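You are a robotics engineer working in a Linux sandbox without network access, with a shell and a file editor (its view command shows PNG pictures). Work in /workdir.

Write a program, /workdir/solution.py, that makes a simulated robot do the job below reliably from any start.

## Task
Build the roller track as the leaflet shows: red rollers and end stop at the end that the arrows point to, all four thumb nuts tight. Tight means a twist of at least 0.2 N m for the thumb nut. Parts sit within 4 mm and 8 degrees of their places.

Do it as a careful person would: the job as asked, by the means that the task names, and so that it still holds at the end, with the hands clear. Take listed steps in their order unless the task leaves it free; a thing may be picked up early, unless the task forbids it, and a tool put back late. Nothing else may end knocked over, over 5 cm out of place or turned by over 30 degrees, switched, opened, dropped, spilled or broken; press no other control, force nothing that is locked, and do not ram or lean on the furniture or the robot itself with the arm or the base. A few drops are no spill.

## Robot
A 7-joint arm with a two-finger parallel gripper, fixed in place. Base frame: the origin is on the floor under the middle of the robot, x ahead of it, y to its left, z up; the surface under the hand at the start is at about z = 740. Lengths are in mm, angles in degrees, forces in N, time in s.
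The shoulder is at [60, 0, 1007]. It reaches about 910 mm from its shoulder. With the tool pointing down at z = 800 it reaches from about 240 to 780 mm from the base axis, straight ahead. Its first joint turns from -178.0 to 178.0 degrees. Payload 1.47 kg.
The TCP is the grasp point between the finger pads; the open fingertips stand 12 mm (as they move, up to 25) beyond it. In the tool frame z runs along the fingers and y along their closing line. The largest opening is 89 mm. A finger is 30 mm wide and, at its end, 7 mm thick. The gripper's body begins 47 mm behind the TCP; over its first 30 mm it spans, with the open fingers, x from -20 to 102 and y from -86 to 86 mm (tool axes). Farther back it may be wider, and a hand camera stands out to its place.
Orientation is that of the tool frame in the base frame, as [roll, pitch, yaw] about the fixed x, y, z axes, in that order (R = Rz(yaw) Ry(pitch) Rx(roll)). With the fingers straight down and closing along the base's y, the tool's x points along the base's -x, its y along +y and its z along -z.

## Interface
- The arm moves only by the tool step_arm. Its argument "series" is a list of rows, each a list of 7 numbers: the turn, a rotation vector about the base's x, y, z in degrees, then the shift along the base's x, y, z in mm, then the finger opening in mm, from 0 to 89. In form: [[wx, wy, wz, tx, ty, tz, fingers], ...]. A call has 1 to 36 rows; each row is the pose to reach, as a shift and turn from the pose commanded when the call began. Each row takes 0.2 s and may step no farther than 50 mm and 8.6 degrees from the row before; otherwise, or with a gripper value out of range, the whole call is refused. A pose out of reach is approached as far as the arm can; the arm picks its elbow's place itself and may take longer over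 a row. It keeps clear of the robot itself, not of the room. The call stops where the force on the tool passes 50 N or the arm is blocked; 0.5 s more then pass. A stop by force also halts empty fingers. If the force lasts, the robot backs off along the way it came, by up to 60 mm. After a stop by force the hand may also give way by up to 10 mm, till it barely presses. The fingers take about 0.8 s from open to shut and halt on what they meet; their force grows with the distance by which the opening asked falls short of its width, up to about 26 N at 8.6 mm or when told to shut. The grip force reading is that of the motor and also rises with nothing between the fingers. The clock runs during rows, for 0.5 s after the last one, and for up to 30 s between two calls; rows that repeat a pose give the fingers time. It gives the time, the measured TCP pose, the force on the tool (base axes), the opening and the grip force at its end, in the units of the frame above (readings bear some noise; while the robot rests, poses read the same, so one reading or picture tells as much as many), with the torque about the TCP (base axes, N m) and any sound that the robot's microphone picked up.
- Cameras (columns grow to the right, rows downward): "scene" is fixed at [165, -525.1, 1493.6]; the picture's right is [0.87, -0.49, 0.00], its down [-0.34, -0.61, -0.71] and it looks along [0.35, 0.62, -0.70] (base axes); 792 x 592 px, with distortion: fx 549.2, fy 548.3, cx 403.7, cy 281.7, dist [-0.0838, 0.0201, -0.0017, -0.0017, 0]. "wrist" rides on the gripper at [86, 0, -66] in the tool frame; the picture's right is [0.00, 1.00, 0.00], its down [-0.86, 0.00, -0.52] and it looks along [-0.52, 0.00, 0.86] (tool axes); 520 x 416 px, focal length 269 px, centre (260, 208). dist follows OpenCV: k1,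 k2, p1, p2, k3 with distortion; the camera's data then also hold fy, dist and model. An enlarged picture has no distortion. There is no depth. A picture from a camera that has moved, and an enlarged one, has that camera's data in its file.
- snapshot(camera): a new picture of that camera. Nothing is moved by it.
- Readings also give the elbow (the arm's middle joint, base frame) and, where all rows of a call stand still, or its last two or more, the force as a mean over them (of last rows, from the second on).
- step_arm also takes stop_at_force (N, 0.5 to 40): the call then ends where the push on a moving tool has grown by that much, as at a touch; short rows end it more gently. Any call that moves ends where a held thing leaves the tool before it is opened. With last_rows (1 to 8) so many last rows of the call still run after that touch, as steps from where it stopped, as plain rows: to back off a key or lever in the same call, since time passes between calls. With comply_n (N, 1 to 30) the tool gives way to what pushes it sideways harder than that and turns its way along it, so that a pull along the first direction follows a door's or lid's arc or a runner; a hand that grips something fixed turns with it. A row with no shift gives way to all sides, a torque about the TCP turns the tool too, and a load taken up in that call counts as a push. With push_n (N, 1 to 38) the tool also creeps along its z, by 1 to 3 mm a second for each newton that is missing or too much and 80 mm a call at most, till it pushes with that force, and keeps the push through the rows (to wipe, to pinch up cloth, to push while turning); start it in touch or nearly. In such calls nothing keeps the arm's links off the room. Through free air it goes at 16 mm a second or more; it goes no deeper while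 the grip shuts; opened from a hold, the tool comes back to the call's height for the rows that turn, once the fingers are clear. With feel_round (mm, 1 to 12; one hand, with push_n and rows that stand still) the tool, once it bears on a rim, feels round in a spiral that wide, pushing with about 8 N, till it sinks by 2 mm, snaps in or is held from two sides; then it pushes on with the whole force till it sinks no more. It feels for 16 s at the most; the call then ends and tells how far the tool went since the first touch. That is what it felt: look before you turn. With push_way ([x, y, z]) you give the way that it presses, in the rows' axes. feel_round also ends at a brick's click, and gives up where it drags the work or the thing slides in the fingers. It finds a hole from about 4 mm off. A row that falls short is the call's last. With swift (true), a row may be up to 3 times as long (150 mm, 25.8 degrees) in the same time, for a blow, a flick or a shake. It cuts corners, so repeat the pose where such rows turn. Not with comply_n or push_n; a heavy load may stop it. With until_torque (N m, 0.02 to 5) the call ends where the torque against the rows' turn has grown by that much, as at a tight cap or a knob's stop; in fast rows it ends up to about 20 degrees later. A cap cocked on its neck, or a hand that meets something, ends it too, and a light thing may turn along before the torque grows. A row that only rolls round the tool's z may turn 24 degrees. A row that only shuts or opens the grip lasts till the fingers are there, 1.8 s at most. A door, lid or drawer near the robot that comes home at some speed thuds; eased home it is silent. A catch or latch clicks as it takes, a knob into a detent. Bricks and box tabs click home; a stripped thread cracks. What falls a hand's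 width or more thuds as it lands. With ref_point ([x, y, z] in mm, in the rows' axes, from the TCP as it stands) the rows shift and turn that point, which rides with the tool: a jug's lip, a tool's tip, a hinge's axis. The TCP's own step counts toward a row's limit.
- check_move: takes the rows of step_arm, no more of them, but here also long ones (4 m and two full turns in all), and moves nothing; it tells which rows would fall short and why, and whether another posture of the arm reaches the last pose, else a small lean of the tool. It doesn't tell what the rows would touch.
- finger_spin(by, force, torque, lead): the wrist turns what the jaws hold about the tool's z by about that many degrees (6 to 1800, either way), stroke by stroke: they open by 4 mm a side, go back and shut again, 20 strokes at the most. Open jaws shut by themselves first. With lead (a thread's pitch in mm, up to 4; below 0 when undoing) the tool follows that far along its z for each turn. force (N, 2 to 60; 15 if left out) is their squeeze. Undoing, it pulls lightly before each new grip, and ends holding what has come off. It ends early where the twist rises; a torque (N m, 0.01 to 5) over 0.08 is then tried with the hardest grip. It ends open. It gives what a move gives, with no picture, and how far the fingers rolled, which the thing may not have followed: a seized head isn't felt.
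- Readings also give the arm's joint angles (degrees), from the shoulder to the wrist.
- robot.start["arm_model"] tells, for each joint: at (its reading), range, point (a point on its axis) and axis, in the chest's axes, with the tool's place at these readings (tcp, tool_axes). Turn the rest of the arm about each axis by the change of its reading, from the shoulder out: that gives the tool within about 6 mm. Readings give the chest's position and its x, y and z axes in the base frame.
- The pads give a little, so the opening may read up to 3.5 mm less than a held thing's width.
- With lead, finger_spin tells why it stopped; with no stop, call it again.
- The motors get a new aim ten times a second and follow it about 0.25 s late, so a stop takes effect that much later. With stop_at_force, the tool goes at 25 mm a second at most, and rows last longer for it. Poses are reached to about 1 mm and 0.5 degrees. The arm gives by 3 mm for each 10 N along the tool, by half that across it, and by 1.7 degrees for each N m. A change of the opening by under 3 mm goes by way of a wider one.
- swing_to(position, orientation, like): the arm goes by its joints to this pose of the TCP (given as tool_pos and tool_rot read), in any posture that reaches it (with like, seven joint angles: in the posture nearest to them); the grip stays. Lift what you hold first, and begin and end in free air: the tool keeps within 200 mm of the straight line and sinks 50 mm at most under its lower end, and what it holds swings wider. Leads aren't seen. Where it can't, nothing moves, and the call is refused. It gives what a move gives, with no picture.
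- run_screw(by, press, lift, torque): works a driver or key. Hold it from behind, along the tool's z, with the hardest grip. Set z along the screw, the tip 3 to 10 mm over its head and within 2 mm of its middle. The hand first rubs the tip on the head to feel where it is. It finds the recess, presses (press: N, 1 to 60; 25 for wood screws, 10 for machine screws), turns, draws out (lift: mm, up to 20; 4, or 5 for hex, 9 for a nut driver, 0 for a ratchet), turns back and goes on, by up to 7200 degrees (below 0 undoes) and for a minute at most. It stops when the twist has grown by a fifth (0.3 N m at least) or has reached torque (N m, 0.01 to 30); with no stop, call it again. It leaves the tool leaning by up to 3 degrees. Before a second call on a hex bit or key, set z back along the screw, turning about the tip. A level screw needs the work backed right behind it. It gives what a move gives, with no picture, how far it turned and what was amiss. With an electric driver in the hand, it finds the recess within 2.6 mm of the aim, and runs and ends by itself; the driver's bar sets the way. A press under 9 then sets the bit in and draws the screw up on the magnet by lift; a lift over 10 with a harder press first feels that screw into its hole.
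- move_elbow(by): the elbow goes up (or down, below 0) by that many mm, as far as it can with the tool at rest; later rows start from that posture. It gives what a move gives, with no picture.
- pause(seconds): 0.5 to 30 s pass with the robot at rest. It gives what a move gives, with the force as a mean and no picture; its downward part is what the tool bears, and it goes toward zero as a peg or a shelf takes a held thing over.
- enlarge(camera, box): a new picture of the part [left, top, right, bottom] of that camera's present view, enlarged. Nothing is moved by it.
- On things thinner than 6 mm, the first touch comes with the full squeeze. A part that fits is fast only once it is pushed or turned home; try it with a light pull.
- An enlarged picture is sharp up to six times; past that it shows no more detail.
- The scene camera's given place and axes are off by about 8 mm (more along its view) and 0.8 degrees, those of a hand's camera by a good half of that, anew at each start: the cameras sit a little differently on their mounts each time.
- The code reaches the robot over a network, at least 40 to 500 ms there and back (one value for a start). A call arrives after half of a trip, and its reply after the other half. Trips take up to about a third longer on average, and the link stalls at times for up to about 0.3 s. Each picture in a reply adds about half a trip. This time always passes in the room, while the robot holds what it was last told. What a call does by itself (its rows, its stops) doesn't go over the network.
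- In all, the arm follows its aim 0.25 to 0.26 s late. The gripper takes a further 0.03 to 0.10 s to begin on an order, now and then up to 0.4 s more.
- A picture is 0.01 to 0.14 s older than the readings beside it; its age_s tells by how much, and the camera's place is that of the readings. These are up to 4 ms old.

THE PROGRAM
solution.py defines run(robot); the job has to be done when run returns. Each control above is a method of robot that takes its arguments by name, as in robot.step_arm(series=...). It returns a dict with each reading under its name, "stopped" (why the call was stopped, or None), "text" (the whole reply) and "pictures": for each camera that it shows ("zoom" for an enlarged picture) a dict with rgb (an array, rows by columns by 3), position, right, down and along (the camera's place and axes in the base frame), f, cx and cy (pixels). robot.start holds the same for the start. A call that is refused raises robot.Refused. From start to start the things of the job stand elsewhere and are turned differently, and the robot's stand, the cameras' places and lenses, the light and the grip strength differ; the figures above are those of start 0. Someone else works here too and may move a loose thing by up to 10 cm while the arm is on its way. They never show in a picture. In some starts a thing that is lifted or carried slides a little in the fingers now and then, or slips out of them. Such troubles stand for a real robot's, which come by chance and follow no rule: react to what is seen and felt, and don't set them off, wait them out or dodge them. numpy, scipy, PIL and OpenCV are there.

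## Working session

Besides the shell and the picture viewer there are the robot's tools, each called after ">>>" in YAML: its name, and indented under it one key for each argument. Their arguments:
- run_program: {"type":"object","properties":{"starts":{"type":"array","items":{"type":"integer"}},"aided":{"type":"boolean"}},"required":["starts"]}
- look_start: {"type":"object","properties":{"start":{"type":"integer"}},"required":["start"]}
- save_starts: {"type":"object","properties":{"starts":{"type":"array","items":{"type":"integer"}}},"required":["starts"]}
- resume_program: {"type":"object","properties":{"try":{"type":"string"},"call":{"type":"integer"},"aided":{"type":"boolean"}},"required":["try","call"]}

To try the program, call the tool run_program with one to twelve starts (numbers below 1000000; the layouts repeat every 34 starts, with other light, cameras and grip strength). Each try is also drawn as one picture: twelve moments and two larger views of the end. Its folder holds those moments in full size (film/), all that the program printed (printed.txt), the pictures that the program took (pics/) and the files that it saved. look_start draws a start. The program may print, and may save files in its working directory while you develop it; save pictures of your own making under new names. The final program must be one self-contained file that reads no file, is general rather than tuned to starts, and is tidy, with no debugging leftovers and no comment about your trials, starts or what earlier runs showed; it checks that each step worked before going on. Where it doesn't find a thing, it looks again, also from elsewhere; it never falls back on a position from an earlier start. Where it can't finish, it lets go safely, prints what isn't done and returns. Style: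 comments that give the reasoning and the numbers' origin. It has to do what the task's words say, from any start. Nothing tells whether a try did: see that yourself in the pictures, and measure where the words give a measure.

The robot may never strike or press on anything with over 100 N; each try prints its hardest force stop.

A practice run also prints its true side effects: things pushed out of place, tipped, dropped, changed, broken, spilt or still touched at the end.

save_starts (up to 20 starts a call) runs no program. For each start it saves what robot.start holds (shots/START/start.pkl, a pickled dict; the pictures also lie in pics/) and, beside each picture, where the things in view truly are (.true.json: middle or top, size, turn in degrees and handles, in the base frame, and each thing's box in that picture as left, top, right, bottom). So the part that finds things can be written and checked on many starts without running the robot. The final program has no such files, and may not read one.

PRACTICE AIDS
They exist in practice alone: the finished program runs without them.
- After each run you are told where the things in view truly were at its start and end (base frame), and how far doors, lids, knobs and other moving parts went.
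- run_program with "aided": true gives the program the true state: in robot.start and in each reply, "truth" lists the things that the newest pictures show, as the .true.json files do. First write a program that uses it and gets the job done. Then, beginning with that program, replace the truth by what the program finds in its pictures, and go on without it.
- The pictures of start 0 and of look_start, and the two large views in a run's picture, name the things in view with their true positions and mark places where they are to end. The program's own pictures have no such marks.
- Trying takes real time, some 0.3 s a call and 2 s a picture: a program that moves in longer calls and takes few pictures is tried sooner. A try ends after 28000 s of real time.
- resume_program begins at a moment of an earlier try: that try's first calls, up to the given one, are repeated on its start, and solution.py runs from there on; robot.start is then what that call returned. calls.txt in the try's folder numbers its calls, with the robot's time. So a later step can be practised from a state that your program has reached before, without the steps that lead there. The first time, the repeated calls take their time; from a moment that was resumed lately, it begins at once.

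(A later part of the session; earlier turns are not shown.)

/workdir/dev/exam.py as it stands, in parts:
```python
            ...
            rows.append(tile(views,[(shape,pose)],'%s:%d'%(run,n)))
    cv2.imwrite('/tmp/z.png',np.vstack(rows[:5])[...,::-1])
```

>>> run_program:
  starts: [46,35,45,71,81,68,70,72,73,77,83,87]
  aided: true

```text
start 46: the program ran to its end; ended at 1330 s after 752 calls; force stops 0; side effects: none; picture: runs/022_start46/film.png
truly, at the start (base frame, mm): track base middle [731.0, 16.0, 772.0], turned -99.0 degrees; notched rail middle [649.0, 226.0, 755.0], turned 0.0 degrees; guide bar middle [638.0, 367.0, 753.0], turned 4.0 degrees; notched rail middle [642.0, 312.0, 755.0], turned 178.0 degrees; guide bar middle [659.0, 417.0, 753.0], turned 1.0 degrees; plain roller middle [500.0, -235.0, 759.0], turned 0.0 degrees; plain roller middle [542.0, -235.0, 759.0], turned 0.0 degrees; plain roller middle [626.0, -235.0, 759.0], turned 0.0 degrees; plain roller middle [668.0, -235.0, 759.0], turned 0.0 degrees; plain roller middle [752.0, -235.0, 759.0], turned 0.0 degrees; plain roller middle [794.0, -235.0, 759.0], turned 0.0 degrees; brake roller middle [584.0, -235.0, 759.0], turned 0.0 degrees; brake roller middle [710.0, -235.0, 759.0], turned 0.0 degrees; end stop middle [532.0, -59.0, 750.0], turned 54.0 degrees; sensor bridge middle [701.0, -337.0, 765.0], turned -113.0 degrees; tray sensor middle [580.0, 36.0, 755.0], turned -40.0 degrees
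truly, at the end (base frame, mm): track base middle [706.0, 17.0, 772.0], turned -99.0 degrees; notched rail middle [659.0, 24.0, 765.0], turned -99.0 degrees; guide bar middle [752.0, 9.0, 794.0], turned -99.0 degrees; notched rail middle [753.0, 9.0, 765.0], turned 81.0 degrees; guide bar middle [605.0, 213.0, 759.0], turned 104.0 degrees; plain roller middle [724.0, 134.0, 771.0], turned 81.0 degrees; plain roller middle [719.0, 101.0, 771.0], turned 81.0 degrees; plain roller middle [714.0, 67.0, 771.0], turned -99.0 degrees; plain roller middle [709.0, 34.0, 771.0], turned 81.0 degrees; plain roller middle [704.0, -1.0, 771.0], turned 81.0 degrees; plain roller middle [699.0, -35.0, 771.0], turned 81.0 degrees; brake roller middle [687.0, -102.0, 771.0], turned -99.0 degrees; brake roller middle [693.0, -68.0, 771.0], turned 81.0 degrees; end stop middle [532.0, -59.0, 750.0], turned 54.0 degrees; sensor bridge middle [701.0, -337.0, 765.0], turned -113.0 degrees; tray sensor middle [580.0, 36.0, 755.0], turned -40.0 degrees
Not finished: a part does not come upright. Not mounted: 2 guide bar, 1 end stop, 1 sensor bridge, 1 tray sensor, 4 thumb nut

start 35: the program ran to its end; ended at 502 s after 207 calls; force stops 0; side effects: none; picture: runs/022_start35/film.png
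truly, at the start (base frame, mm): track base middle [708.0, -7.0, 772.0], turned -97.0 degrees; notched rail middle [669.0, 208.0, 755.0], turned -4.0 degrees; guide bar middle [615.0, 316.0, 753.0], turned 1.0 degrees; notched rail middle [637.0, 263.0, 755.0], turned -2.0 degrees; guide bar middle [638.0, 372.0, 753.0], turned 3.0 degrees; plain roller middle [499.0, -313.0, 759.0], turned 6.0 degrees; plain roller middle [541.0, -309.0, 759.0], turned 6.0 degrees; plain roller middle [625.0, -301.0, 759.0], turned 6.0 degrees; plain roller middle [667.0, -297.0, 759.0], turned 6.0 degrees; plain roller middle [750.0, -289.0, 759.0], turned 6.0 degrees; plain roller middle [792.0, -284.0, 759.0], turned 6.0 degrees; brake roller middle [583.0, -305.0, 759.0], turned 6.0 degrees; brake roller middle [708.0, -293.0, 759.0], turned 6.0 degrees; end stop middle [514.0, -140.0, 750.0], turned -165.0 degrees; sensor bridge middle [578.0, -99.0, 765.0], turned 0.0 degrees; tray sensor middle [491.0, 28.0, 755.0], turned -138.0 degrees
truly, at the end (base frame, mm): track base middle [708.0, -7.0, 772.0], turned -97.0 degrees; notched rail middle [672.0, 231.0, 749.0], turned -4.0 degrees; guide bar middle [615.0, 316.0, 753.0], turned 1.0 degrees; notched rail middle [755.0, -13.0, 765.0], turned -97.0 degrees; guide bar middle [638.0, 372.0, 753.0], turned 3.0 degrees; plain roller middle [499.0, -313.0, 759.0], turned 6.0 degrees; plain roller middle [541.0, -309.0, 759.0], turned 6.0 degrees; plain roller middle [625.0, -301.0, 759.0], turned 6.0 degrees; plain roller middle [667.0, -297.0, 759.0], turned 6.0 degrees; plain roller middle [750.0, -289.0, 759.0], turned 6.0 degrees; plain roller middle [792.0, -284.0, 759.0], turned 6.0 degrees; brake roller middle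 [583.0, -305.0, 759.0], turned 6.0 degrees; brake roller middle [708.0, -293.0, 759.0], turned 6.0 degrees; end stop middle [514.0, -140.0, 750.0], turned -165.0 degrees; sensor bridge middle [578.0, -99.0, 765.0], turned 0.0 degrees; tray sensor middle [491.0, 28.0, 755.0], turned -138.0 degrees
Not finished: the notched rail can't be taken as it lies. Not mounted: 1 notched rail, 2 guide bar, 2 red roller, 6 plain roller, 1 end stop, 1 sensor bridge, 1 tray sensor, 4 thumb nut

start 45: the program ran to its end; ended at 3571 s after 2138 calls; force stops 0; side effects: none; picture: runs/022_start45/film.png
truly, at the start (base frame, mm): track base middle [714.0, -42.0, 772.0], turned -94.0 degrees; notched rail middle [646.0, 170.0, 755.0], turned 3.0 degrees; guide bar middle [684.0, 273.0, 753.0], turned -174.0 degrees; notched rail middle [663.0, 214.0, 755.0], turned 0.0 degrees; guide bar middle [633.0, 362.0, 753.0], turned 2.0 degrees; plain roller middle [514.0, -375.0, 759.0], turned 0.0 degrees; plain roller middle [556.0, -374.0, 759.0], turned 0.0 degrees; plain roller middle [640.0, -374.0, 759.0], turned 0.0 degrees; plain roller middle [682.0, -374.0, 759.0], turned 0.0 degrees; plain roller middle [766.0, -373.0, 759.0], turned 0.0 degrees; plain roller middle [808.0, -373.0, 759.0], turned 0.0 degrees; brake roller middle [598.0, -374.0, 759.0], turned 0.0 degrees; brake roller middle [724.0, -373.0, 759.0], turned 0.0 degrees; end stop middle [486.0, -183.0, 750.0], turned 2.0 degrees; sensor bridge middle [550.0, -161.0, 765.0], turned 167.0 degrees; tray sensor middle [560.0, 21.0, 755.0], turned 91.0 degrees
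truly, at the end (base frame, mm): track base middle [714.0, -42.0, 772.0], turned -94.0 degrees; notched rail middle [761.0, -45.0, 765.0], turned -94.0 degrees; guide bar middle [684.0, 273.0, 753.0], turned -174.0 degrees; notched rail middle [667.0, -39.0, 765.0], turned -94.0 degrees; guide bar middle [633.0, 362.0, 753.0], turned 2.0 degrees; plain roller middle [721.0, 77.0, 771.0], turned 86.0 degrees; plain roller middle [719.0, 43.0, 771.0], turned 86.0 degrees; plain roller middle [718.0, 9.0, 771.0], turned 86.0 degrees; plain roller middle [714.0, -25.0, 771.0], turned 86.0 degrees; plain roller middle [712.0, -59.0, 771.0], turned 86.0 degrees; plain roller middle [830.0, -136.0, 751.0], turned -177.0 degrees; brake roller middle [704.0, -161.0, 771.0], turned 86.0 degrees; brake roller middle [707.0, -127.0, 771.0], turned 86.0 degrees; end stop middle [486.0, -183.0, 750.0], turned 2.0 degrees; sensor bridge middle [550.0, -161.0, 765.0], turned 167.0 degrees; tray sensor middle [560.0, 21.0, 755.0], turned 91.0 degrees
Not finished: no notched rail is to be found. Not mounted: 2 notched rail, 2 guide bar, 2 red roller, 6 plain roller, 1 end stop, 1 sensor bridge, 1 tray sensor, 4 thumb nut

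start 71: the program ran to its end; ended at 1360 s after 984 calls; force stops 0; side effects: none; picture: runs/022_start71/film.png
truly, at the start (base frame, mm): track base middle [649.0, 136.0, 772.0], turned 100.0 degrees; notched rail middle [397.0, 323.0, 755.0], turned -90.0 degrees; guide bar middle [588.0, 422.0, 753.0], turned -4.0 degrees; notched rail middle [624.0, 359.0, 755.0], turned -4.0 degrees; guide bar middle [640.0, 505.0, 753.0], turned -1.0 degrees; plain roller middle [463.0, -204.0, 759.0], turned 9.0 degrees; plain roller middle [504.0, -197.0, 759.0], turned 9.0 degrees; plain roller middle [587.0, -183.0, 759.0], turned 9.0 degrees; plain roller middle [628.0, -177.0, 759.0], turned 9.0 degrees; plain roller middle [711.0, -163.0, 759.0], turned 9.0 degrees; plain roller middle [753.0, -157.0, 759.0], turned 9.0 degrees; brake roller middle [546.0, -190.0, 759.0], turned 9.0 degrees; brake roller middle [670.0, -170.0, 759.0], turned 9.0 degrees; end stop middle [433.0, 17.0, 750.0], turned 175.0 degrees; sensor bridge middle [482.0, 16.0, 765.0], turned -1.0 degrees; tray sensor middle [489.0, 115.0, 755.0], turned -147.0 degrees
truly, at the end (base frame, mm): track base middle [649.0, 136.0, 772.0], turned 100.0 degrees; notched rail middle [695.0, 143.0, 765.0], turned -80.0 degrees; guide bar middle [588.0, 422.0, 753.0], turned -4.0 degrees; notched rail middle [602.0, 127.0, 765.0], turned -80.0 degrees; guide bar middle [640.0, 505.0, 753.0], turned -1.0 degrees; plain roller middle [669.0, 17.0, 771.0], turned -80.0 degrees; plain roller middle [663.0, 52.0, 771.0], turned 100.0 degrees; plain roller middle [657.0, 85.0, 771.0], turned 100.0 degrees; plain roller middle [629.0, -98.0, 751.0], turned -109.0 degrees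; plain roller middle [720.0, -166.0, 759.0], turned 9.0 degrees; plain roller middle [762.0, -160.0, 759.0], turned 9.0 degrees; brake roller middle [629.0, 253.0, 771.0], turned 100.0 degrees; brake roller middle [679.0, -173.0, 759.0], turned 9.0 degrees; end stop middle [433.0, 17.0, 750.0], turned 175.0 degrees; sensor bridge middle [482.0, 16.0, 765.0], turned -1.0 degrees; tray sensor middle [489.0, 115.0, 755.0], turned -147.0 degrees
Not finished: the fingers met something. Not mounted: 2 guide bar, 1 red roller, 6 plain roller, 1 end stop, 1 sensor bridge, 1 tray sensor, 4 thumb nut

start 81: the program ran to its end; ended at 3104 s after 2175 calls; force stops 0; side effects: none; picture: runs/022_start81/film.png
truly, at the start (base frame, mm): track base middle [678.0, 50.0, 772.0], turned -87.0 degrees; notched rail middle [604.0, 275.0, 755.0], turned -2.0 degrees; guide bar middle [570.0, 368.0, 753.0], turned 180.0 degrees; notched rail middle [600.0, 319.0, 755.0], turned 0.0 degrees; guide bar middle [585.0, 440.0, 753.0], turned -3.0 degrees; plain roller middle [468.0, -313.0, 759.0], turned 15.0 degrees; plain roller middle [509.0, -303.0, 759.0], turned 15.0 degrees; plain roller middle [590.0, -281.0, 759.0], turned 15.0 degrees; plain roller middle [631.0, -270.0, 759.0], turned 15.0 degrees; plain roller middle [712.0, -249.0, 759.0], turned 15.0 degrees; plain roller middle [753.0, -238.0, 759.0], turned 15.0 degrees; brake roller middle [550.0, -292.0, 759.0], turned 15.0 degrees; brake roller middle [671.0, -260.0, 759.0], turned 15.0 degrees; end stop middle [444.0, -69.0, 750.0], turned -19.0 degrees; sensor bridge middle [536.0, -45.0, 765.0], turned 174.0 degrees; tray sensor middle [423.0, 21.0, 755.0], turned -66.0 degrees
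truly, at the end (base frame, mm): track base middle [678.0, 50.0, 772.0], turned -87.0 degrees; notched rail middle [725.0, 52.0, 765.0], turned -87.0 degrees; guide bar middle [562.0, 277.0, 783.0], turned 3.0 degrees; notched rail middle [631.0, 47.0, 765.0], turned -87.0 degrees; guide bar middle [643.0, 305.0, 776.0], turned -90.0 degrees; plain roller middle [671.0, 169.0, 771.0], turned -87.0 degrees; plain roller middle [672.0, 134.0, 771.0], turned 93.0 degrees; plain roller middle [674.0, 101.0, 771.0], turned 93.0 degrees; plain roller middle [676.0, 66.0, 771.0], turned 93.0 degrees; plain roller middle [679.0, 33.0, 771.0], turned 93.0 degrees; plain roller middle [679.0, -2.0, 771.0], turned 93.0 degrees; brake roller middle [684.0, -70.0, 771.0], turned 93.0 degrees; brake roller middle [682.0, -35.0, 771.0], turned -92.0 degrees; end stop middle [444.0, -69.0, 750.0], turned -19.0 degrees; sensor bridge middle [536.0, -45.0, 765.0], turned 174.0 degrees; tray sensor middle [423.0, 21.0, 755.0], turned -66.0 degrees
Not finished: no notched rail is to be found. Not mounted: 2 notched rail, 2 guide bar, 2 red roller, 6 plain roller, 1 end stop, 1 sensor bridge, 1 tray sensor, 4 thumb nut

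start 68: the program ran to its end; ended at 877 s after 332 calls; force stops 0; side effects: none; picture: runs/022_start68/film.png
truly, at the start (base frame, mm): track base middle [612.0, 96.0, 772.0], turned -87.0 degrees; notched rail middle [565.0, 324.0, 755.0], turned 2.0 degrees; guide bar middle [589.0, 420.0, 753.0], turned -1.0 degrees; notched rail middle [550.0, 369.0, 755.0], turned 0.0 degrees; guide bar middle [551.0, 488.0, 753.0], turned -1.0 degrees; plain roller middle [424.0, -263.0, 759.0], turned 15.0 degrees; plain roller middle [465.0, -252.0, 759.0], turned 15.0 degrees; plain roller middle [546.0, -231.0, 759.0], turned 15.0 degrees; plain roller middle [587.0, -220.0, 759.0], turned 15.0 degrees; plain roller middle [668.0, -199.0, 759.0], turned 15.0 degrees; plain roller middle [708.0, -188.0, 759.0], turned 15.0 degrees; brake roller middle [505.0, -242.0, 759.0], turned 15.0 degrees; brake roller middle [627.0, -210.0, 759.0], turned 15.0 degrees; end stop middle [385.0, -31.0, 750.0], turned -176.0 degrees; sensor bridge middle [458.0, -55.0, 765.0], turned 29.0 degrees; tray sensor middle [497.0, 264.0, 755.0], turned -83.0 degrees
truly, at the end (base frame, mm): track base middle [612.0, 96.0, 772.0], turned -87.0 degrees; notched rail middle [632.0, 136.0, 759.0], turned -56.0 degrees; guide bar middle [589.0, 420.0, 753.0], turned -1.0 degrees; notched rail middle [580.0, -330.0, 755.0], turned 15.0 degrees; guide bar middle [551.0, 488.0, 753.0], turned -1.0 degrees; plain roller middle [424.0, -263.0, 759.0], turned 15.0 degrees; plain roller middle [465.0, -252.0, 759.0], turned 15.0 degrees; plain roller middle [546.0, -231.0, 759.0], turned 15.0 degrees; plain roller middle [587.0, -220.0, 759.0], turned 15.0 degrees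; plain roller middle [668.0, -199.0, 759.0], turned 15.0 degrees; plain roller middle [708.0, -188.0, 759.0], turned 15.0 degrees; brake roller middle [505.0, -242.0, 759.0], turned 15.0 degrees; brake roller middle [627.0, -210.0, 759.0], turned 15.0 degrees; end stop middle [385.0, -31.0, 750.0], turned -176.0 degrees; sensor bridge middle [458.0, -55.0, 765.0], turned 29.0 degrees; tray sensor middle [497.0, 264.0, 755.0], turned -83.0 degrees
Not finished: a part does not come upright. Not mounted: 2 notched rail, 2 guide bar, 2 red roller, 6 plain roller, 1 end stop, 1 sensor bridge, 1 tray sensor, 4 thumb nut

start 70: the program ran to its end; ended at 3407 s after 2079 calls; force stops 0; side effects: none; picture: runs/022_start70/film.png
truly, at the start (base frame, mm): track base middle [676.0, 18.0, 772.0], turned -89.0 degrees; notched rail middle [582.0, 235.0, 755.0], turned -1.0 degrees; guide bar middle [600.0, 368.0, 753.0], turned 0.0 degrees; notched rail middle [662.0, 307.0, 755.0], turned 8.0 degrees; guide bar middle [647.0, 428.0, 753.0], turned 4.0 degrees; plain roller middle [459.0, -227.0, 759.0], turned -11.0 degrees; plain roller middle [500.0, -235.0, 759.0], turned -11.0 degrees; plain roller middle [582.0, -251.0, 759.0], turned -11.0 degrees; plain roller middle [623.0, -260.0, 759.0], turned -11.0 degrees; plain roller middle [706.0, -276.0, 759.0], turned -11.0 degrees; plain roller middle [747.0, -284.0, 759.0], turned -11.0 degrees; brake roller middle [541.0, -243.0, 759.0], turned -11.0 degrees; brake roller middle [665.0, -268.0, 759.0], turned -11.0 degrees; end stop middle [435.0, -39.0, 750.0], turned -10.0 degrees; sensor bridge middle [533.0, -77.0, 765.0], turned 28.0 degrees; tray sensor middle [493.0, 8.0, 755.0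], turned -89.0 degrees
truly, at the end (base frame, mm): track base middle [676.0, 18.0, 772.0], turned -89.0 degrees; notched rail middle [722.0, 20.0, 765.0], turned -89.0 degrees; guide bar middle [600.0, 368.0, 753.0], turned 0.0 degrees; notched rail middle [629.0, 18.0, 765.0], turned -89.0 degrees; guide bar middle [647.0, 428.0, 753.0], turned 4.0 degrees; plain roller middle [673.0, 138.0, 771.0], turned -89.0 degrees; plain roller middle [674.0, 104.0, 771.0], turned 91.0 degrees; plain roller middle [676.0, 26.0, 781.0], turned -52.0 degrees; plain roller middle [674.0, 69.0, 771.0], turned -89.0 degrees; plain roller middle [706.0, -277.0, 759.0], turned -11.0 degrees; plain roller middle [747.0, -284.0, 759.0], turned -11.0 degrees; brake roller middle [677.0, -100.0, 771.0], turned 91.0 degrees; brake roller middle [676.0, -66.0, 771.0], turned 91.0 degrees; end stop middle [435.0, -39.0, 750.0], turned -10.0 degrees; sensor bridge middle [533.0, -77.0, 765.0], turned 28.0 degrees; tray sensor middle [493.0, 8.0, 755.0], turned -89.0 degrees
Not finished: no notched rail is to be found. Not mounted: 2 notched rail, 2 guide bar, 2 red roller, 6 plain roller, 1 end stop, 1 sensor bridge, 1 tray sensor, 4 thumb nut

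start 72: the program ran to its end; ended at 717 s after 407 calls; force stops 0; side effects: none; picture: runs/022_start72/film.png
truly, at the start (base frame, mm): track base middle [674.0, -41.0, 772.0], turned -87.0 degrees; notched rail middle [591.0, 177.0, 755.0], turned 0.0 degrees; guide bar middle [603.0, 260.0, 753.0], turned -3.0 degrees; notched rail middle [681.0, 214.0, 755.0], turned 0.0 degrees; guide bar middle [606.0, 332.0, 753.0], turned -2.0 degrees; plain roller middle [448.0, -396.0, 759.0], turned 15.0 degrees; plain roller middle [488.0, -385.0, 759.0], turned 15.0 degrees; plain roller middle [569.0, -363.0, 759.0], turned 15.0 degrees; plain roller middle [610.0, -352.0, 759.0], turned 15.0 degrees; plain roller middle [691.0, -330.0, 759.0], turned 15.0 degrees; plain roller middle [732.0, -319.0, 759.0], turned 15.0 degrees; brake roller middle [529.0, -374.0, 759.0], turned 15.0 degrees; brake roller middle [650.0, -341.0, 759.0], turned 15.0 degrees; end stop middle [427.0, -94.0, 750.0], turned -8.0 degrees; sensor bridge middle [515.0, -186.0, 765.0], turned 22.0 degrees; tray sensor middle [533.0, 135.0, 755.0], turned 23.0 degrees
truly, at the end (base frame, mm): track base middle [674.0, -41.0, 772.0], turned -87.0 degrees; notched rail middle [721.0, -38.0, 765.0], turned -86.0 degrees; guide bar middle [603.0, 260.0, 753.0], turned -3.0 degrees; notched rail middle [627.0, -44.0, 765.0], turned -86.0 degrees; guide bar middle [606.0, 332.0, 753.0], turned -2.0 degrees; plain roller middle [666.0, 78.0, 771.0], turned -87.0 degrees; plain roller middle [668.0, 44.0, 771.0], turned 94.0 degrees; plain roller middle [636.0, -281.0, 751.0], turned 105.0 degrees; plain roller middle [672.0, 10.0, 771.0], turned -87.0 degrees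; plain roller middle [696.0, -330.0, 759.0], turned 15.0 degrees; plain roller middle [735.0, -320.0, 759.0], turned 15.0 degrees; brake roller middle [680.0, -160.0, 771.0], turned 93.0 degrees; brake roller middle [679.0, -125.0, 771.0], turned 93.0 degrees; end stop middle [427.0, -94.0, 750.0], turned -8.0 degrees; sensor bridge middle [515.0, -186.0, 765.0], turned 22.0 degrees; tray sensor middle [533.0, 135.0, 755.0], turned 23.0 degrees
Not finished: the fingers met something. Not mounted: 2 guide bar, 3 plain roller, 1 end stop, 1 sensor bridge, 1 tray sensor, 4 thumb nut

start 73: the program ran to its end; ended at 2392 s after 1333 calls; force stops 0; side effects: none; picture: runs/022_start73/film.png
truly, at the start (base frame, mm): track base middle [611.0, -66.0, 772.0], turned -88.0 degrees; notched rail middle [550.0, 170.0, 755.0], turned 0.0 degrees; guide bar middle [550.0, 268.0, 753.0], turned 0.0 degrees; notched rail middle [608.0, 220.0, 755.0], turned -5.0 degrees; guide bar middle [561.0, 341.0, 753.0], turned -169.0 degrees; plain roller middle [433.0, -408.0, 759.0], turned 9.0 degrees; plain roller middle [474.0, -402.0, 759.0], turned 9.0 degrees; plain roller middle [557.0, -389.0, 759.0], turned 9.0 degrees; plain roller middle [599.0, -383.0, 759.0], turned 9.0 degrees; plain roller middle [682.0, -370.0, 759.0], turned 9.0 degrees; plain roller middle [723.0, -363.0, 759.0], turned 9.0 degrees; brake roller middle [516.0, -395.0, 759.0], turned 9.0 degrees; brake roller middle [640.0, -376.0, 759.0], turned 9.0 degrees; end stop middle [392.0, -210.0, 750.0], turned 36.0 degrees; sensor bridge middle [493.0, -95.0, 765.0], turned -2.0 degrees; tray sensor middle [424.0, -75.0, 755.0], turned -114.0 degrees
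truly, at the end (base frame, mm): track base middle [611.0, -66.0, 772.0], turned -88.0 degrees; notched rail middle [658.0, -65.0, 765.0], turned -88.0 degrees; guide bar middle [550.0, 268.0, 753.0], turned 0.0 degrees; notched rail middle [564.0, -69.0, 765.0], turned -88.0 degrees; guide bar middle [561.0, 341.0, 753.0], turned -169.0 degrees; plain roller middle [607.0, 52.0, 771.0], turned -88.0 degrees; plain roller middle [607.0, 18.0, 771.0], turned 92.0 degrees; plain roller middle [608.0, -16.0, 771.0], turned 92.0 degrees; plain roller middle [610.0, -50.0, 771.0], turned 92.0 degrees; plain roller middle [620.0, -110.0, 775.0], turned 103.0 degrees; plain roller middle [723.0, -363.0, 759.0], turned 9.0 degrees; brake roller middle [614.0, -187.0, 771.0], turned 92.0 degrees; brake roller middle [613.0, -152.0, 771.0], turned 92.0 degrees; end stop middle [392.0, -210.0, 750.0], turned 36.0 degrees; sensor bridge middle [493.0, -95.0, 765.0], turned -2.0 degrees; tray sensor middle [424.0, -75.0, 755.0], turned -114.0 degrees
Not finished: the track can't be looked at. Not mounted: 2 guide bar, 2 plain roller, 1 end stop, 1 sensor bridge, 1 tray sensor, 4 thumb nut

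start 77: the program ran to its end; ended at 3162 s after 2451 calls; force stops 0; side effects: none; picture: runs/022_start77/film.png
truly, at the start (base frame, mm): track base middle [522.0, -113.0, 772.0], turned -91.0 degrees; notched rail middle [500.0, 120.0, 755.0], turned 0.0 degrees; guide bar middle [472.0, 229.0, 753.0], turned 0.0 degrees; notched rail middle [520.0, 172.0, 755.0], turned -5.0 degrees; guide bar middle [492.0, 288.0, 753.0], turned 171.0 degrees; plain roller middle [386.0, -453.0, 759.0], turned 11.0 degrees; plain roller middle [427.0, -445.0, 759.0], turned 11.0 degrees; plain roller middle [510.0, -428.0, 759.0], turned 11.0 degrees; plain roller middle [551.0, -420.0, 759.0], turned 11.0 degrees; plain roller middle [633.0, -404.0, 759.0], turned 11.0 degrees; plain roller middle [675.0, -396.0, 759.0], turned 11.0 degrees; brake roller middle [469.0, -436.0, 759.0], turned 11.0 degrees; brake roller middle [592.0, -412.0, 759.0], turned 11.0 degrees; end stop middle [330.0, -205.0, 750.0], turned -6.0 degrees; sensor bridge middle [390.0, -245.0, 765.0], turned 6.0 degrees; tray sensor middle [650.0, -184.0, 755.0], turned -176.0 degrees
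truly, at the end (base frame, mm): track base middle [522.0, -113.0, 772.0], turned -91.0 degrees; notched rail middle [569.0, -114.0, 765.0], turned -91.0 degrees; guide bar middle [472.0, 229.0, 753.0], turned 0.0 degrees; notched rail middle [475.0, -112.0, 765.0], turned -91.0 degrees; guide bar middle [492.0, 288.0, 753.0], turned 171.0 degrees; plain roller middle [524.0, 7.0, 771.0], turned -91.0 degrees; plain roller middle [523.0, -27.0, 771.0], turned 89.0 degrees; plain roller middle [523.0, -62.0, 771.0], turned 89.0 degrees; plain roller middle [521.0, -95.0, 771.0], turned 89.0 degrees; plain roller middle [669.0, -211.0, 751.0], turned -118.0 degrees; plain roller middle [523.0, -130.0, 771.0], turned -91.0 degrees; brake roller middle [519.0, -232.0, 771.0], turned 89.0 degrees; brake roller middle [520.0, -197.0, 771.0], turned 89.0 degrees; end stop middle [330.0, -205.0, 750.0], turned -6.0 degrees; sensor bridge middle [390.0, -245.0, 765.0], turned 6.0 degrees; tray sensor middle [653.0, -177.0, 755.0], turned -174.0 degrees
Not finished: the fingers met something. Not mounted: 2 notched rail, 2 guide bar, 2 red roller, 6 plain roller, 1 end stop, 1 sensor bridge, 1 tray sensor, 4 thumb nut

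start 83: the program ran to its end; ended at 461 s after 172 calls; force stops 0; side effects: none; picture: runs/022_start83/film.png
truly, at the start (base frame, mm): track base middle [653.0, -28.0, 772.0], turned 89.0 degrees; notched rail middle [550.0, 170.0, 755.0], turned 0.0 degrees; guide bar middle [550.0, 268.0, 753.0], turned 0.0 degrees; notched rail middle [549.0, 219.0, 755.0], turned -5.0 degrees; guide bar middle [517.0, 336.0, 753.0], turned 1.0 degrees; plain roller middle [439.0, -348.0, 759.0], turned 0.0 degrees; plain roller middle [481.0, -348.0, 759.0], turned 0.0 degrees; plain roller middle [565.0, -348.0, 759.0], turned 0.0 degrees; plain roller middle [607.0, -348.0, 759.0], turned 0.0 degrees; plain roller middle [691.0, -348.0, 759.0], turned 0.0 degrees; plain roller middle [733.0, -349.0, 759.0], turned 0.0 degrees; brake roller middle [523.0, -348.0, 759.0], turned 0.0 degrees; brake roller middle [649.0, -348.0, 759.0], turned 0.0 degrees; end stop middle [378.0, -215.0, 750.0], turned -7.0 degrees; sensor bridge middle [482.0, -136.0, 765.0], turned -157.0 degrees; tray sensor middle [537.0, 102.0, 755.0], turned -63.0 degrees
truly, at the end (base frame, mm): track base middle [653.0, -28.0, 772.0], turned 89.0 degrees; notched rail middle [701.0, -28.0, 765.0], turned -91.0 degrees; guide bar middle [550.0, 268.0, 753.0], turned 0.0 degrees; notched rail middle [570.0, 107.0, 764.0], turned -46.0 degrees; guide bar middle [517.0, 336.0, 753.0], turned 1.0 degrees; plain roller middle [439.0, -348.0, 759.0], turned 0.0 degrees; plain roller middle [481.0, -348.0, 759.0], turned 0.0 degrees; plain roller middle [565.0, -348.0, 759.0], turned 0.0 degrees; plain roller middle [607.0, -348.0, 759.0], turned 0.0 degrees; plain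 roller middle [691.0, -348.0, 759.0], turned 0.0 degrees; plain roller middle [733.0, -349.0, 759.0], turned 0.0 degrees; brake roller middle [523.0, -348.0, 759.0], turned 0.0 degrees; brake roller middle [649.0, -348.0, 759.0], turned 0.0 degrees; end stop middle [378.0, -215.0, 750.0], turned -7.0 degrees; sensor bridge middle [482.0, -136.0, 765.0], turned -157.0 degrees; tray sensor middle [530.0, 95.0, 755.0], turned -59.0 degrees
Not finished: the notched rail can't be taken as it lies. Not mounted: 1 notched rail, 2 guide bar, 2 red roller, 6 plain roller, 1 end stop, 1 sensor bridge, 1 tray sensor, 4 thumb nut

start 87: the program ran to its end; ended at 3857 s after 2442 calls; force stops 0; side effects: none; picture: runs/022_start87/film.png
truly, at the start (base frame, mm): track base middle [548.0, 51.0, 772.0], turned -89.0 degrees; notched rail middle [494.0, 273.0, 755.0], turned -2.0 degrees; guide bar middle [578.0, 391.0, 753.0], turned 1.0 degrees; notched rail middle [532.0, 333.0, 755.0], turned 2.0 degrees; guide bar middle [529.0, 458.0, 753.0], turned -176.0 degrees; plain roller middle [345.0, -296.0, 759.0], turned 5.0 degrees; plain roller middle [387.0, -293.0, 759.0], turned 5.0 degrees; plain roller middle [471.0, -286.0, 759.0], turned 5.0 degrees; plain roller middle [513.0, -282.0, 759.0], turned 5.0 degrees; plain roller middle [596.0, -275.0, 759.0], turned 5.0 degrees; plain roller middle [638.0, -272.0, 759.0], turned 5.0 degrees; brake roller middle [429.0, -289.0, 759.0], turned 5.0 degrees; brake roller middle [555.0, -279.0, 759.0], turned 5.0 degrees; end stop middle [369.0, -76.0, 750.0], turned -24.0 degrees; sensor bridge middle [382.0, 30.0, 765.0], turned -88.0 degrees; tray sensor middle [679.0, -44.0, 755.0],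 turned 74.0 degrees
truly, at the end (base frame, mm): track base middle [548.0, 51.0, 772.0], turned -89.0 degrees; notched rail middle [596.0, 53.0, 765.0], turned -89.0 degrees; guide bar middle [503.0, 303.0, 753.0], turned -15.0 degrees; notched rail middle [501.0, 52.0, 765.0], turned -89.0 degrees; guide bar middle [457.0, 203.0, 780.0], turned 129.0 degrees; plain roller middle [547.0, 171.0, 771.0], turned 91.0 degrees; plain roller middle [547.0, 138.0, 771.0], turned -89.0 degrees; plain roller middle [549.0, 104.0, 771.0], turned -89.0 degrees; plain roller middle [549.0, 70.0, 771.0], turned 91.0 degrees; plain roller middle [549.0, 35.0, 771.0], turned 91.0 degrees; plain roller middle [549.0, 1.0, 771.0], turned 91.0 degrees; brake roller middle [550.0, -67.0, 771.0], turned -89.0 degrees; brake roller middle [549.0, -33.0, 771.0], turned 91.0 degrees; end stop middle [369.0, -76.0, 750.0], turned -24.0 degrees; sensor bridge middle [382.0, 30.0, 765.0], turned -88.0 degrees; tray sensor middle [679.0, -44.0, 755.0], turned 74.0 degrees
Not finished: the notched rail is not where it was. Not mounted: 2 notched rail, 2 guide bar, 2 red roller, 6 plain roller, 1 end stop, 1 sensor bridge, 1 tray sensor, 4 thumb nut
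```

```bash
cd /workdir; for d in runs/022_start*; do echo "--- ${d##*start}"; grep -E "^(INJECT|TROUBLE|examine|pinch|set down|haul|grasp none)" $d/dev.log | cut -c1-150 | head -9; done
```

```text
--- 35
INJECT notched rail 0.71 [735.53  78.49 855.78] in base [-87.65  17.18 115.27] 30
TROUBLE stopped on the way 32
examine notched rail [747.55  62.69 765.  ] 4 11103 0.70 1.00 [730.02  85.43 760.65] 8.58 [ 0.2  1.1  0.4 -0.   9. ]
TROUBLE stopped on the way 96
examine notched rail [669.97 225.82 765.  ] 4 8084 0.81 1.00 [671.45 216.27 748.9 ] 89.55 [ 0.4  0.1  0.   0.2 90. ]
pinch -0.72 24 27 roll 24 -> [0] lean 0.45 [ 0.   20.08 36.  ]
pinch -0.72 24 27 roll -24 -> [0] lean 0.45 [  0.   -20.08  36.  ]
pinch -0.70 24 27 roll 15 -> [0] lean 9.55 [ 0.   22.52 40.16]
pinch -0.70 24 27 roll -15 -> [0] lean 9.55 [  0.   -22.52  40.16]
--- 45
INJECT plain roller 0.65 [ 763.38 -174.23  844.67] in base [128.42  59.62 104.89] 191
TROUBLE stopped on the way 193
examine plain roller [704.61 -94.26 765.  ] 4 9678 0.15 0.04 [690.34 -99.34 774.13] 4.83 [-21.7 -40.3   3.1 -17.8  90. ]
examine plain roller [717.35 -56.05 765.  ] 4 12713 0.06 0.44 [707.28 -68.31 773.38] 13.61 [-4.7 -9.3  2.4 -5.5 90. ]
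examine plain roller [717.29 -25.59 765.  ] 4 13988 0.07 0.57 [700.65 -29.99 771.73] 5.32 [-13.4  -5.    0.7   2.7  90. ]
examine plain roller [717.75   8.52 765.  ] 4 15271 0.07 0.57 [703.42   4.08 771.89] 4.34 [-14.6  -4.9   0.9   1.3  90. ]
examine plain roller [ 769.27 -154.29  765.  ] 4 14367 0.15 0.88 [ 830.76 -142.87  792.26] 3.27 [ 0.8 -6.9 41.3  0.6 90. ]
examine plain roller [648.21 -95.14 765.  ] 4 7453 0.02 0.63 [720.09 -39.37 780.47] 45.15 [  6.1 -14.4   9.5   9.8  90. ]
examine plain roller [656.58  58.97 765.  ] 4 10808 0.04 0.62 [710.08  34.21 767.59] 4.73 [-8.9 -8.8 -3.4  3.7 90. ]
--- 46
haul 24 [-1.   -0.02 -0.  ] 24.50 [-24.2   0.2   0. ] [-2.5, -0.7, 3.5]
INJECT plain roller 0.26 [ 665.07 -162.03  854.01] in base [183.56 -12.86 113.6 ] 136
TROUBLE stopped on the way 138
examine plain roller [ 617.52 -184.95  765.  ] 4 1105 0.53 1.00 [ 614.71 -179.64  774.78] 9.45 [  0.7   0.4  -0.2  -6.6 100. ]
INJECT guide bar 0.31 [687.16 293.74 853.26] in base [-271.76  -62.8   112.97] 292
TROUBLE stopped on the way 294
examine guide bar [678.5  295.73 765.  ] 4 4643 0.90 1.00 [684.46 305.71 755.6 ] 178.50 [  0.6   0.  -10.4   0.3   0. ]
pinch 9.40 18 28 roll -141 -> [-90] lean 1.50 [ -0.     0.   -15.13]
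set down 3.52 18.00
--- 68
INJECT notched rail 0.71 [643.34 161.23 854.57] in base [-63.92  33.81 114.15] 30
TROUBLE stopped on the way 32
examine notched rail [618.09 152.39 765.  ] 4 11439 0.70 1.00 [630.7  159.21 758.85] 91.38 [-0.   0.5 -0.5  0.3 90. ]
pinch 4.00 24 27 roll -90 -> [-90] lean 8.62 [  0.   -22.75  32.17]
TROUBLE the fingers met something 66
examine notched rail [631.83 137.44 765.  ] 4 12712 0.69 1.00 [644.65 144.8  759.24] 91.48 [ 0.2  0.6 -0.1 -0.6 90. ]
pinch -0.68 24 27 roll -24 -> [0] lean 1.48 [  0.   -20.08  36.  ]
pinch -0.68 24 27 roll 24 -> [0] lean 1.48 [ 0.   20.08 36.  ]
pinch -0.62 24 27 roll -15 -> [0] lean 11.48 [  0.   -22.52  40.16]
--- 70
INJECT plain roller 0.83 [672.66  18.07 851.82] in base [  1.26  -2.73 111.5 ] 120
TROUBLE stopped on the way 122
examine plain roller [ 677.17 -432.74  765.  ] 4 19014 0.08 0.92 [ 694.55 -487.92  766.13] 16.27 [ -52.5 -203.9    7.1   -9.1   90. ]
examine plain roller [377.67 144.48 765.  ] 4 44 0.09 0.92 [367.92 178.81 731.84] 0.33 [-305.1   39.8  -39.2   -0.8   90. ]
examine plain roller [ 385.34 -122.06  765.  ] 4 26 0.07 0.83 [ 372.75 -184.04  741.28] 0.16 [-250.3   76.   -17.7   11.    90. ]
examine plain roller [ 385.24 -454.71  765.  ] 4 26 0.13 0.92 [ 373.37 -464.98  741.69] 3.32 [-249.6 -205.   -17.3   10.8   90. ]
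TROUBLE met something over the seat 247
set down 0.80 21.90
examine plain roller [ 703.75 -277.48  765.  ] 4 1671 0.57 1.00 [ 704.83 -277.81  759.36] 0.40 [-0.2  0.2  0.4 -0.1 90. ]
--- 71
INJECT plain roller 0.44 [657.13 -48.23 852.25] in base [-182.46   23.02  112.7 ] 139
TROUBLE stopped on the way 141
examine plain roller [625.79 -86.73 765.  ] 4 965 0.40 1.00 [629.29 -97.08 750.92] 0.32 [ 0.3 -0.1 -0.1 -0.7 90. ]
TROUBLE the fingers met something 176
examine plain roller [627.28 -96.63 765.  ] 4 954 0.41 1.00 [628.97 -97.55 750.7 ] 0.03 [-0.  -0.5 -0.3 -0.7 90. ]
TROUBLE the plain roller is not where it was 210
examine plain roller [626.82 -87.58 765.  ] 4 968 0.37 1.00 [629.43 -97.24 750.45] 0.03 [ 0.4 -0.2 -0.6 -2.  90. ]
TROUBLE the fingers met something 245
examine plain roller [627.23 -97.72 765.  ] 4 967 0.42 1.00 [628.68 -98.4  750.51] 0.06 [-0.3 -0.4 -0.5 -0.2 90. ]
--- 72
INJECT plain roller 0.49 [ 651.47 -183.24  851.75] in base [141.33 -30.97 111.29] 119
TROUBLE stopped on the way 121
examine plain roller [ 635.1  -273.18  765.  ] 4 907 0.44 0.92 [ 635.95 -280.    751.27] 0.22 [ 0.9 -0.   0.3  0.4 90. ]
grasp none
grasp none
TROUBLE the fingers met something 192
examine plain roller [ 634.85 -273.11  765.  ] 4 856 0.42 0.93 [ 636.1  -280.1   751.21] 0.32 [ 1.1 -0.1  0.2  0.5 90. ]
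TROUBLE the fingers met something 227
examine plain roller [ 635.12 -273.87  765.  ] 4 852 0.40 0.93 [ 636.35 -280.94  751.19] 0.35 [ 0.4  0.1  0.2  0.5 90. ]
--- 73
INJECT plain roller 0.92 [621.23 -99.2  853.55] in base [ 32.16  10.   113.12] 182
TROUBLE stopped on the way 184
examine plain roller [593.13 -94.51 765.  ] 4 13130 0.17 0.47 [594.25 -96.16 761.28] 4.18 [-25.8  13.8 -13.7 -13.3  64. ]
examine plain roller [670.36  36.09 765.  ] 4 18894 0.06 0.60 [621.83  26.71 770.05] 7.12 [14.8  8.7 -1.   0.4 90. ]
examine plain roller [560.69 -71.8  765.  ] 4 14750 0.13 0.62 [592.97 -75.17 762.03] 2.02 [-17.  -25.2  -9.    0.8  90. ]
examine plain roller [658.35 -69.43 765.  ] 4 18019 0.06 0.53 [604.36 -60.24 773.44] 4.45 [ -5.6 -10.2   2.4  -1.1  90. ]
examine thumb nut [ 620.85 -101.88  765.  ] 4 34 0.35 0.26 [ 638.98 -107.64  787.62] 63.78 [nan nan nan nan]
examine thumb nut [671.74 -70.39 765.  ] 4 333 0.27 0.00 [673.15 -59.27 757.78] 93.02 [nan nan nan nan]
examine thumb nut [544.15 -65.81 765.  ] nothing
--- 77
INJECT notched rail 0.85 [491.01 -78.69 854.07] in base [-34.07 -31.46 113.87] 48
TROUBLE stopped on the way 50
examine notched rail [ 512.19 -110.12  765.  ] 4 8582 0.40 0.99 [513.14 -64.35 763.05] 111.13 [ 2.8 -0.1 -7.3  1.9  0. ]
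examine notched rail [500.62 -59.16 765.  ] 4 8250 0.77 0.95 [496.15 -68.18 749.67] 0.22 [-0.9 -0.2 -0.4  0.5  0. ]
INJECT plain roller 0.45 [ 622.15 -279.09  865.25] in base [163.21 104.07 125.06] 226
TROUBLE stopped on the way 228
examine plain roller [ 666.34 -215.58  765.  ] 4 11149 0.08 1.00 [ 752.97 -221.57  777.44] 7.83 [ 84.  -10.6  26.4  26.7  90. ]
examine plain roller [ 285.61 -398.45  765.  ] 4 30 0.10 0.40 [ 281.88 -305.17  839.58] 15.67 [-240.1 -208.2   68.6    2.7   90. ]
examine plain roller [285.01 -71.05 765.  ] nothing
--- 81
INJECT red roller 0.48 [ 688.09 -153.01  852.07] in base [203.99  -1.32 111.88] 155
TROUBLE stopped on the way 157
examine red roller [ 702.55 -159.5   765.  ] 4 1359 0.62 1.00 [ 703.63 -160.05  756.54] 9.94 [ -0.4  -0.   -0.5 -14.4  80. ]
INJECT guide bar 0.64 [652.07 184.17 853.13] in base [-136.13  -17.57  113.09] 267
TROUBLE stopped on the way 269
examine guide bar [695.37 125.69 765.  ] 4 11504 0.16 0.47 [707.69 127.53 778.57] 76.21 [-28.2  71.3 -12.3  16.3   0. ]
examine guide bar [737.45   1.36 765.  ] 4 9461 0.27 0.83 [713.38  36.25 786.74] 87.79 [  2.3 -14.2  -6.8   3.8   0. ]
examine guide bar [ 457.43 -530.68  765.  ] 4 329 0.04 0.10 [ 498.96 -542.5   757.56] 128.53 [-229.3 -585.2  -44.5   -0.2    0. ]
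examine guide bar [743.71 -80.15 765.  ] 4 6978 0.66 0.96 [723.24  53.62 795.29] 178.44 [ -0.4   1.6 -11.7   0.2   0. ]
--- 83
INJECT notched rail 0.49 [590.75 108.44 854.2 ] in base [134.69  65.26 114.15] 47
TROUBLE stopped on the way 49
examine notched rail [583.29  98.19 765.  ] 4 8892 0.73 0.93 [569.35 107.18 779.44] 175.16 [  0.6   0.2   0.6   0.1 175. ]
examine tray sensor [532.03  87.81 765.  ] 4 1099 0.77 0.88 [531.18  95.3  740.18] 1.91 [  0.7   0.2  -0.1 -20.1   0. ]
pinch 8.73 18 28 roll -123 -> [-90] lean 4.84 [ -0.     0.   -15.13]
pinch 8.73 18 28 roll -123 -> [-90] lean 4.84 [  0.     0.   -15.13]
pinch 8.73 18 28 roll -123 -> [-90] lean 4.84 [ -0.     0.   -15.13]
pinch 8.73 18 28 roll -123 -> [-90] lean 4.84 [  0.     0.   -15.13]
pinch 8.73 18 28 roll -123 -> [-90] lean 4.84 [ -0.     0.   -15.13]
--- 87
INJECT red roller 0.45 [ 496.04 -201.6   851.27] in base [252.8  -55.04 111.41] 117
TROUBLE stopped on the way 119
examine red roller [ 542.11 -159.74  765.  ] 4 1165 0.57 1.00 [ 543.85 -156.26  751.15] 0.11 [ 0.8  0.7  0.2  0.4 90. ]
INJECT guide bar 0.57 [564.95 204.65 859.78] in base [-153.09   17.56  119.83] 283
TROUBLE stopped on the way 285
examine guide bar [569.34 119.74 765.  ] 4 9991 0.20 0.44 [607.78  71.07 785.82] 90.31 [ 1.1 17.  -8.3 12.6  0. ]
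examine guide bar [600.02   7.26 765.  ] 4 9557 0.22 0.43 [614.89  42.92 784.9 ] 89.57 [  8.2 -10.8  -9.   11.1   0. ]
examine guide bar [592.89  78.3  765.  ] 4 8934 0.25 0.80 [585.98  58.39 781.28] 73.29 [ 4.4  8.5 -9.   4.7  0. ]
examine guide bar [538.24 203.58 765.  ] 4 10552 0.16 0.44 [570.43 155.6  797.78] 163.84 [ 34.9 -45.   -0.7 -13.6 158. ]
```

```bash
cd /workdir; cat > dev/ends.py <<'E'
import sys,glob,cv2,numpy as np
# ends.py RUN start... : last film frame of each, cropped
ims=[]
for s in sys.argv[2:]:
    s,*k=s.split(':')
    f=sorted(glob.glob('/workdir/runs/%s_start%s/film/*.png'%(sys.argv[1],s)))[int(k[0]) if k else -1]
    im=cv2.imread(f); im=cv2.resize(im,(600,int(600*im.shape[0]/im.shape[1])),interpolation=cv2.INTER_AREA); cv2.putText(im,s,(5,22),0,.8,(0,0,255),2); ims.append(im)
while len(ims)%3: ims.append(ims[0]*0)
cv2.imwrite('/tmp/z.png',np.vstack([np.hstack(ims[i:i+3]) for i in range(0,len(ims),3)]))
E
python3 dev/ends.py 022 35 45 46 68 70 71 72 73 77 81 83 87
```

```text
(no output)
```

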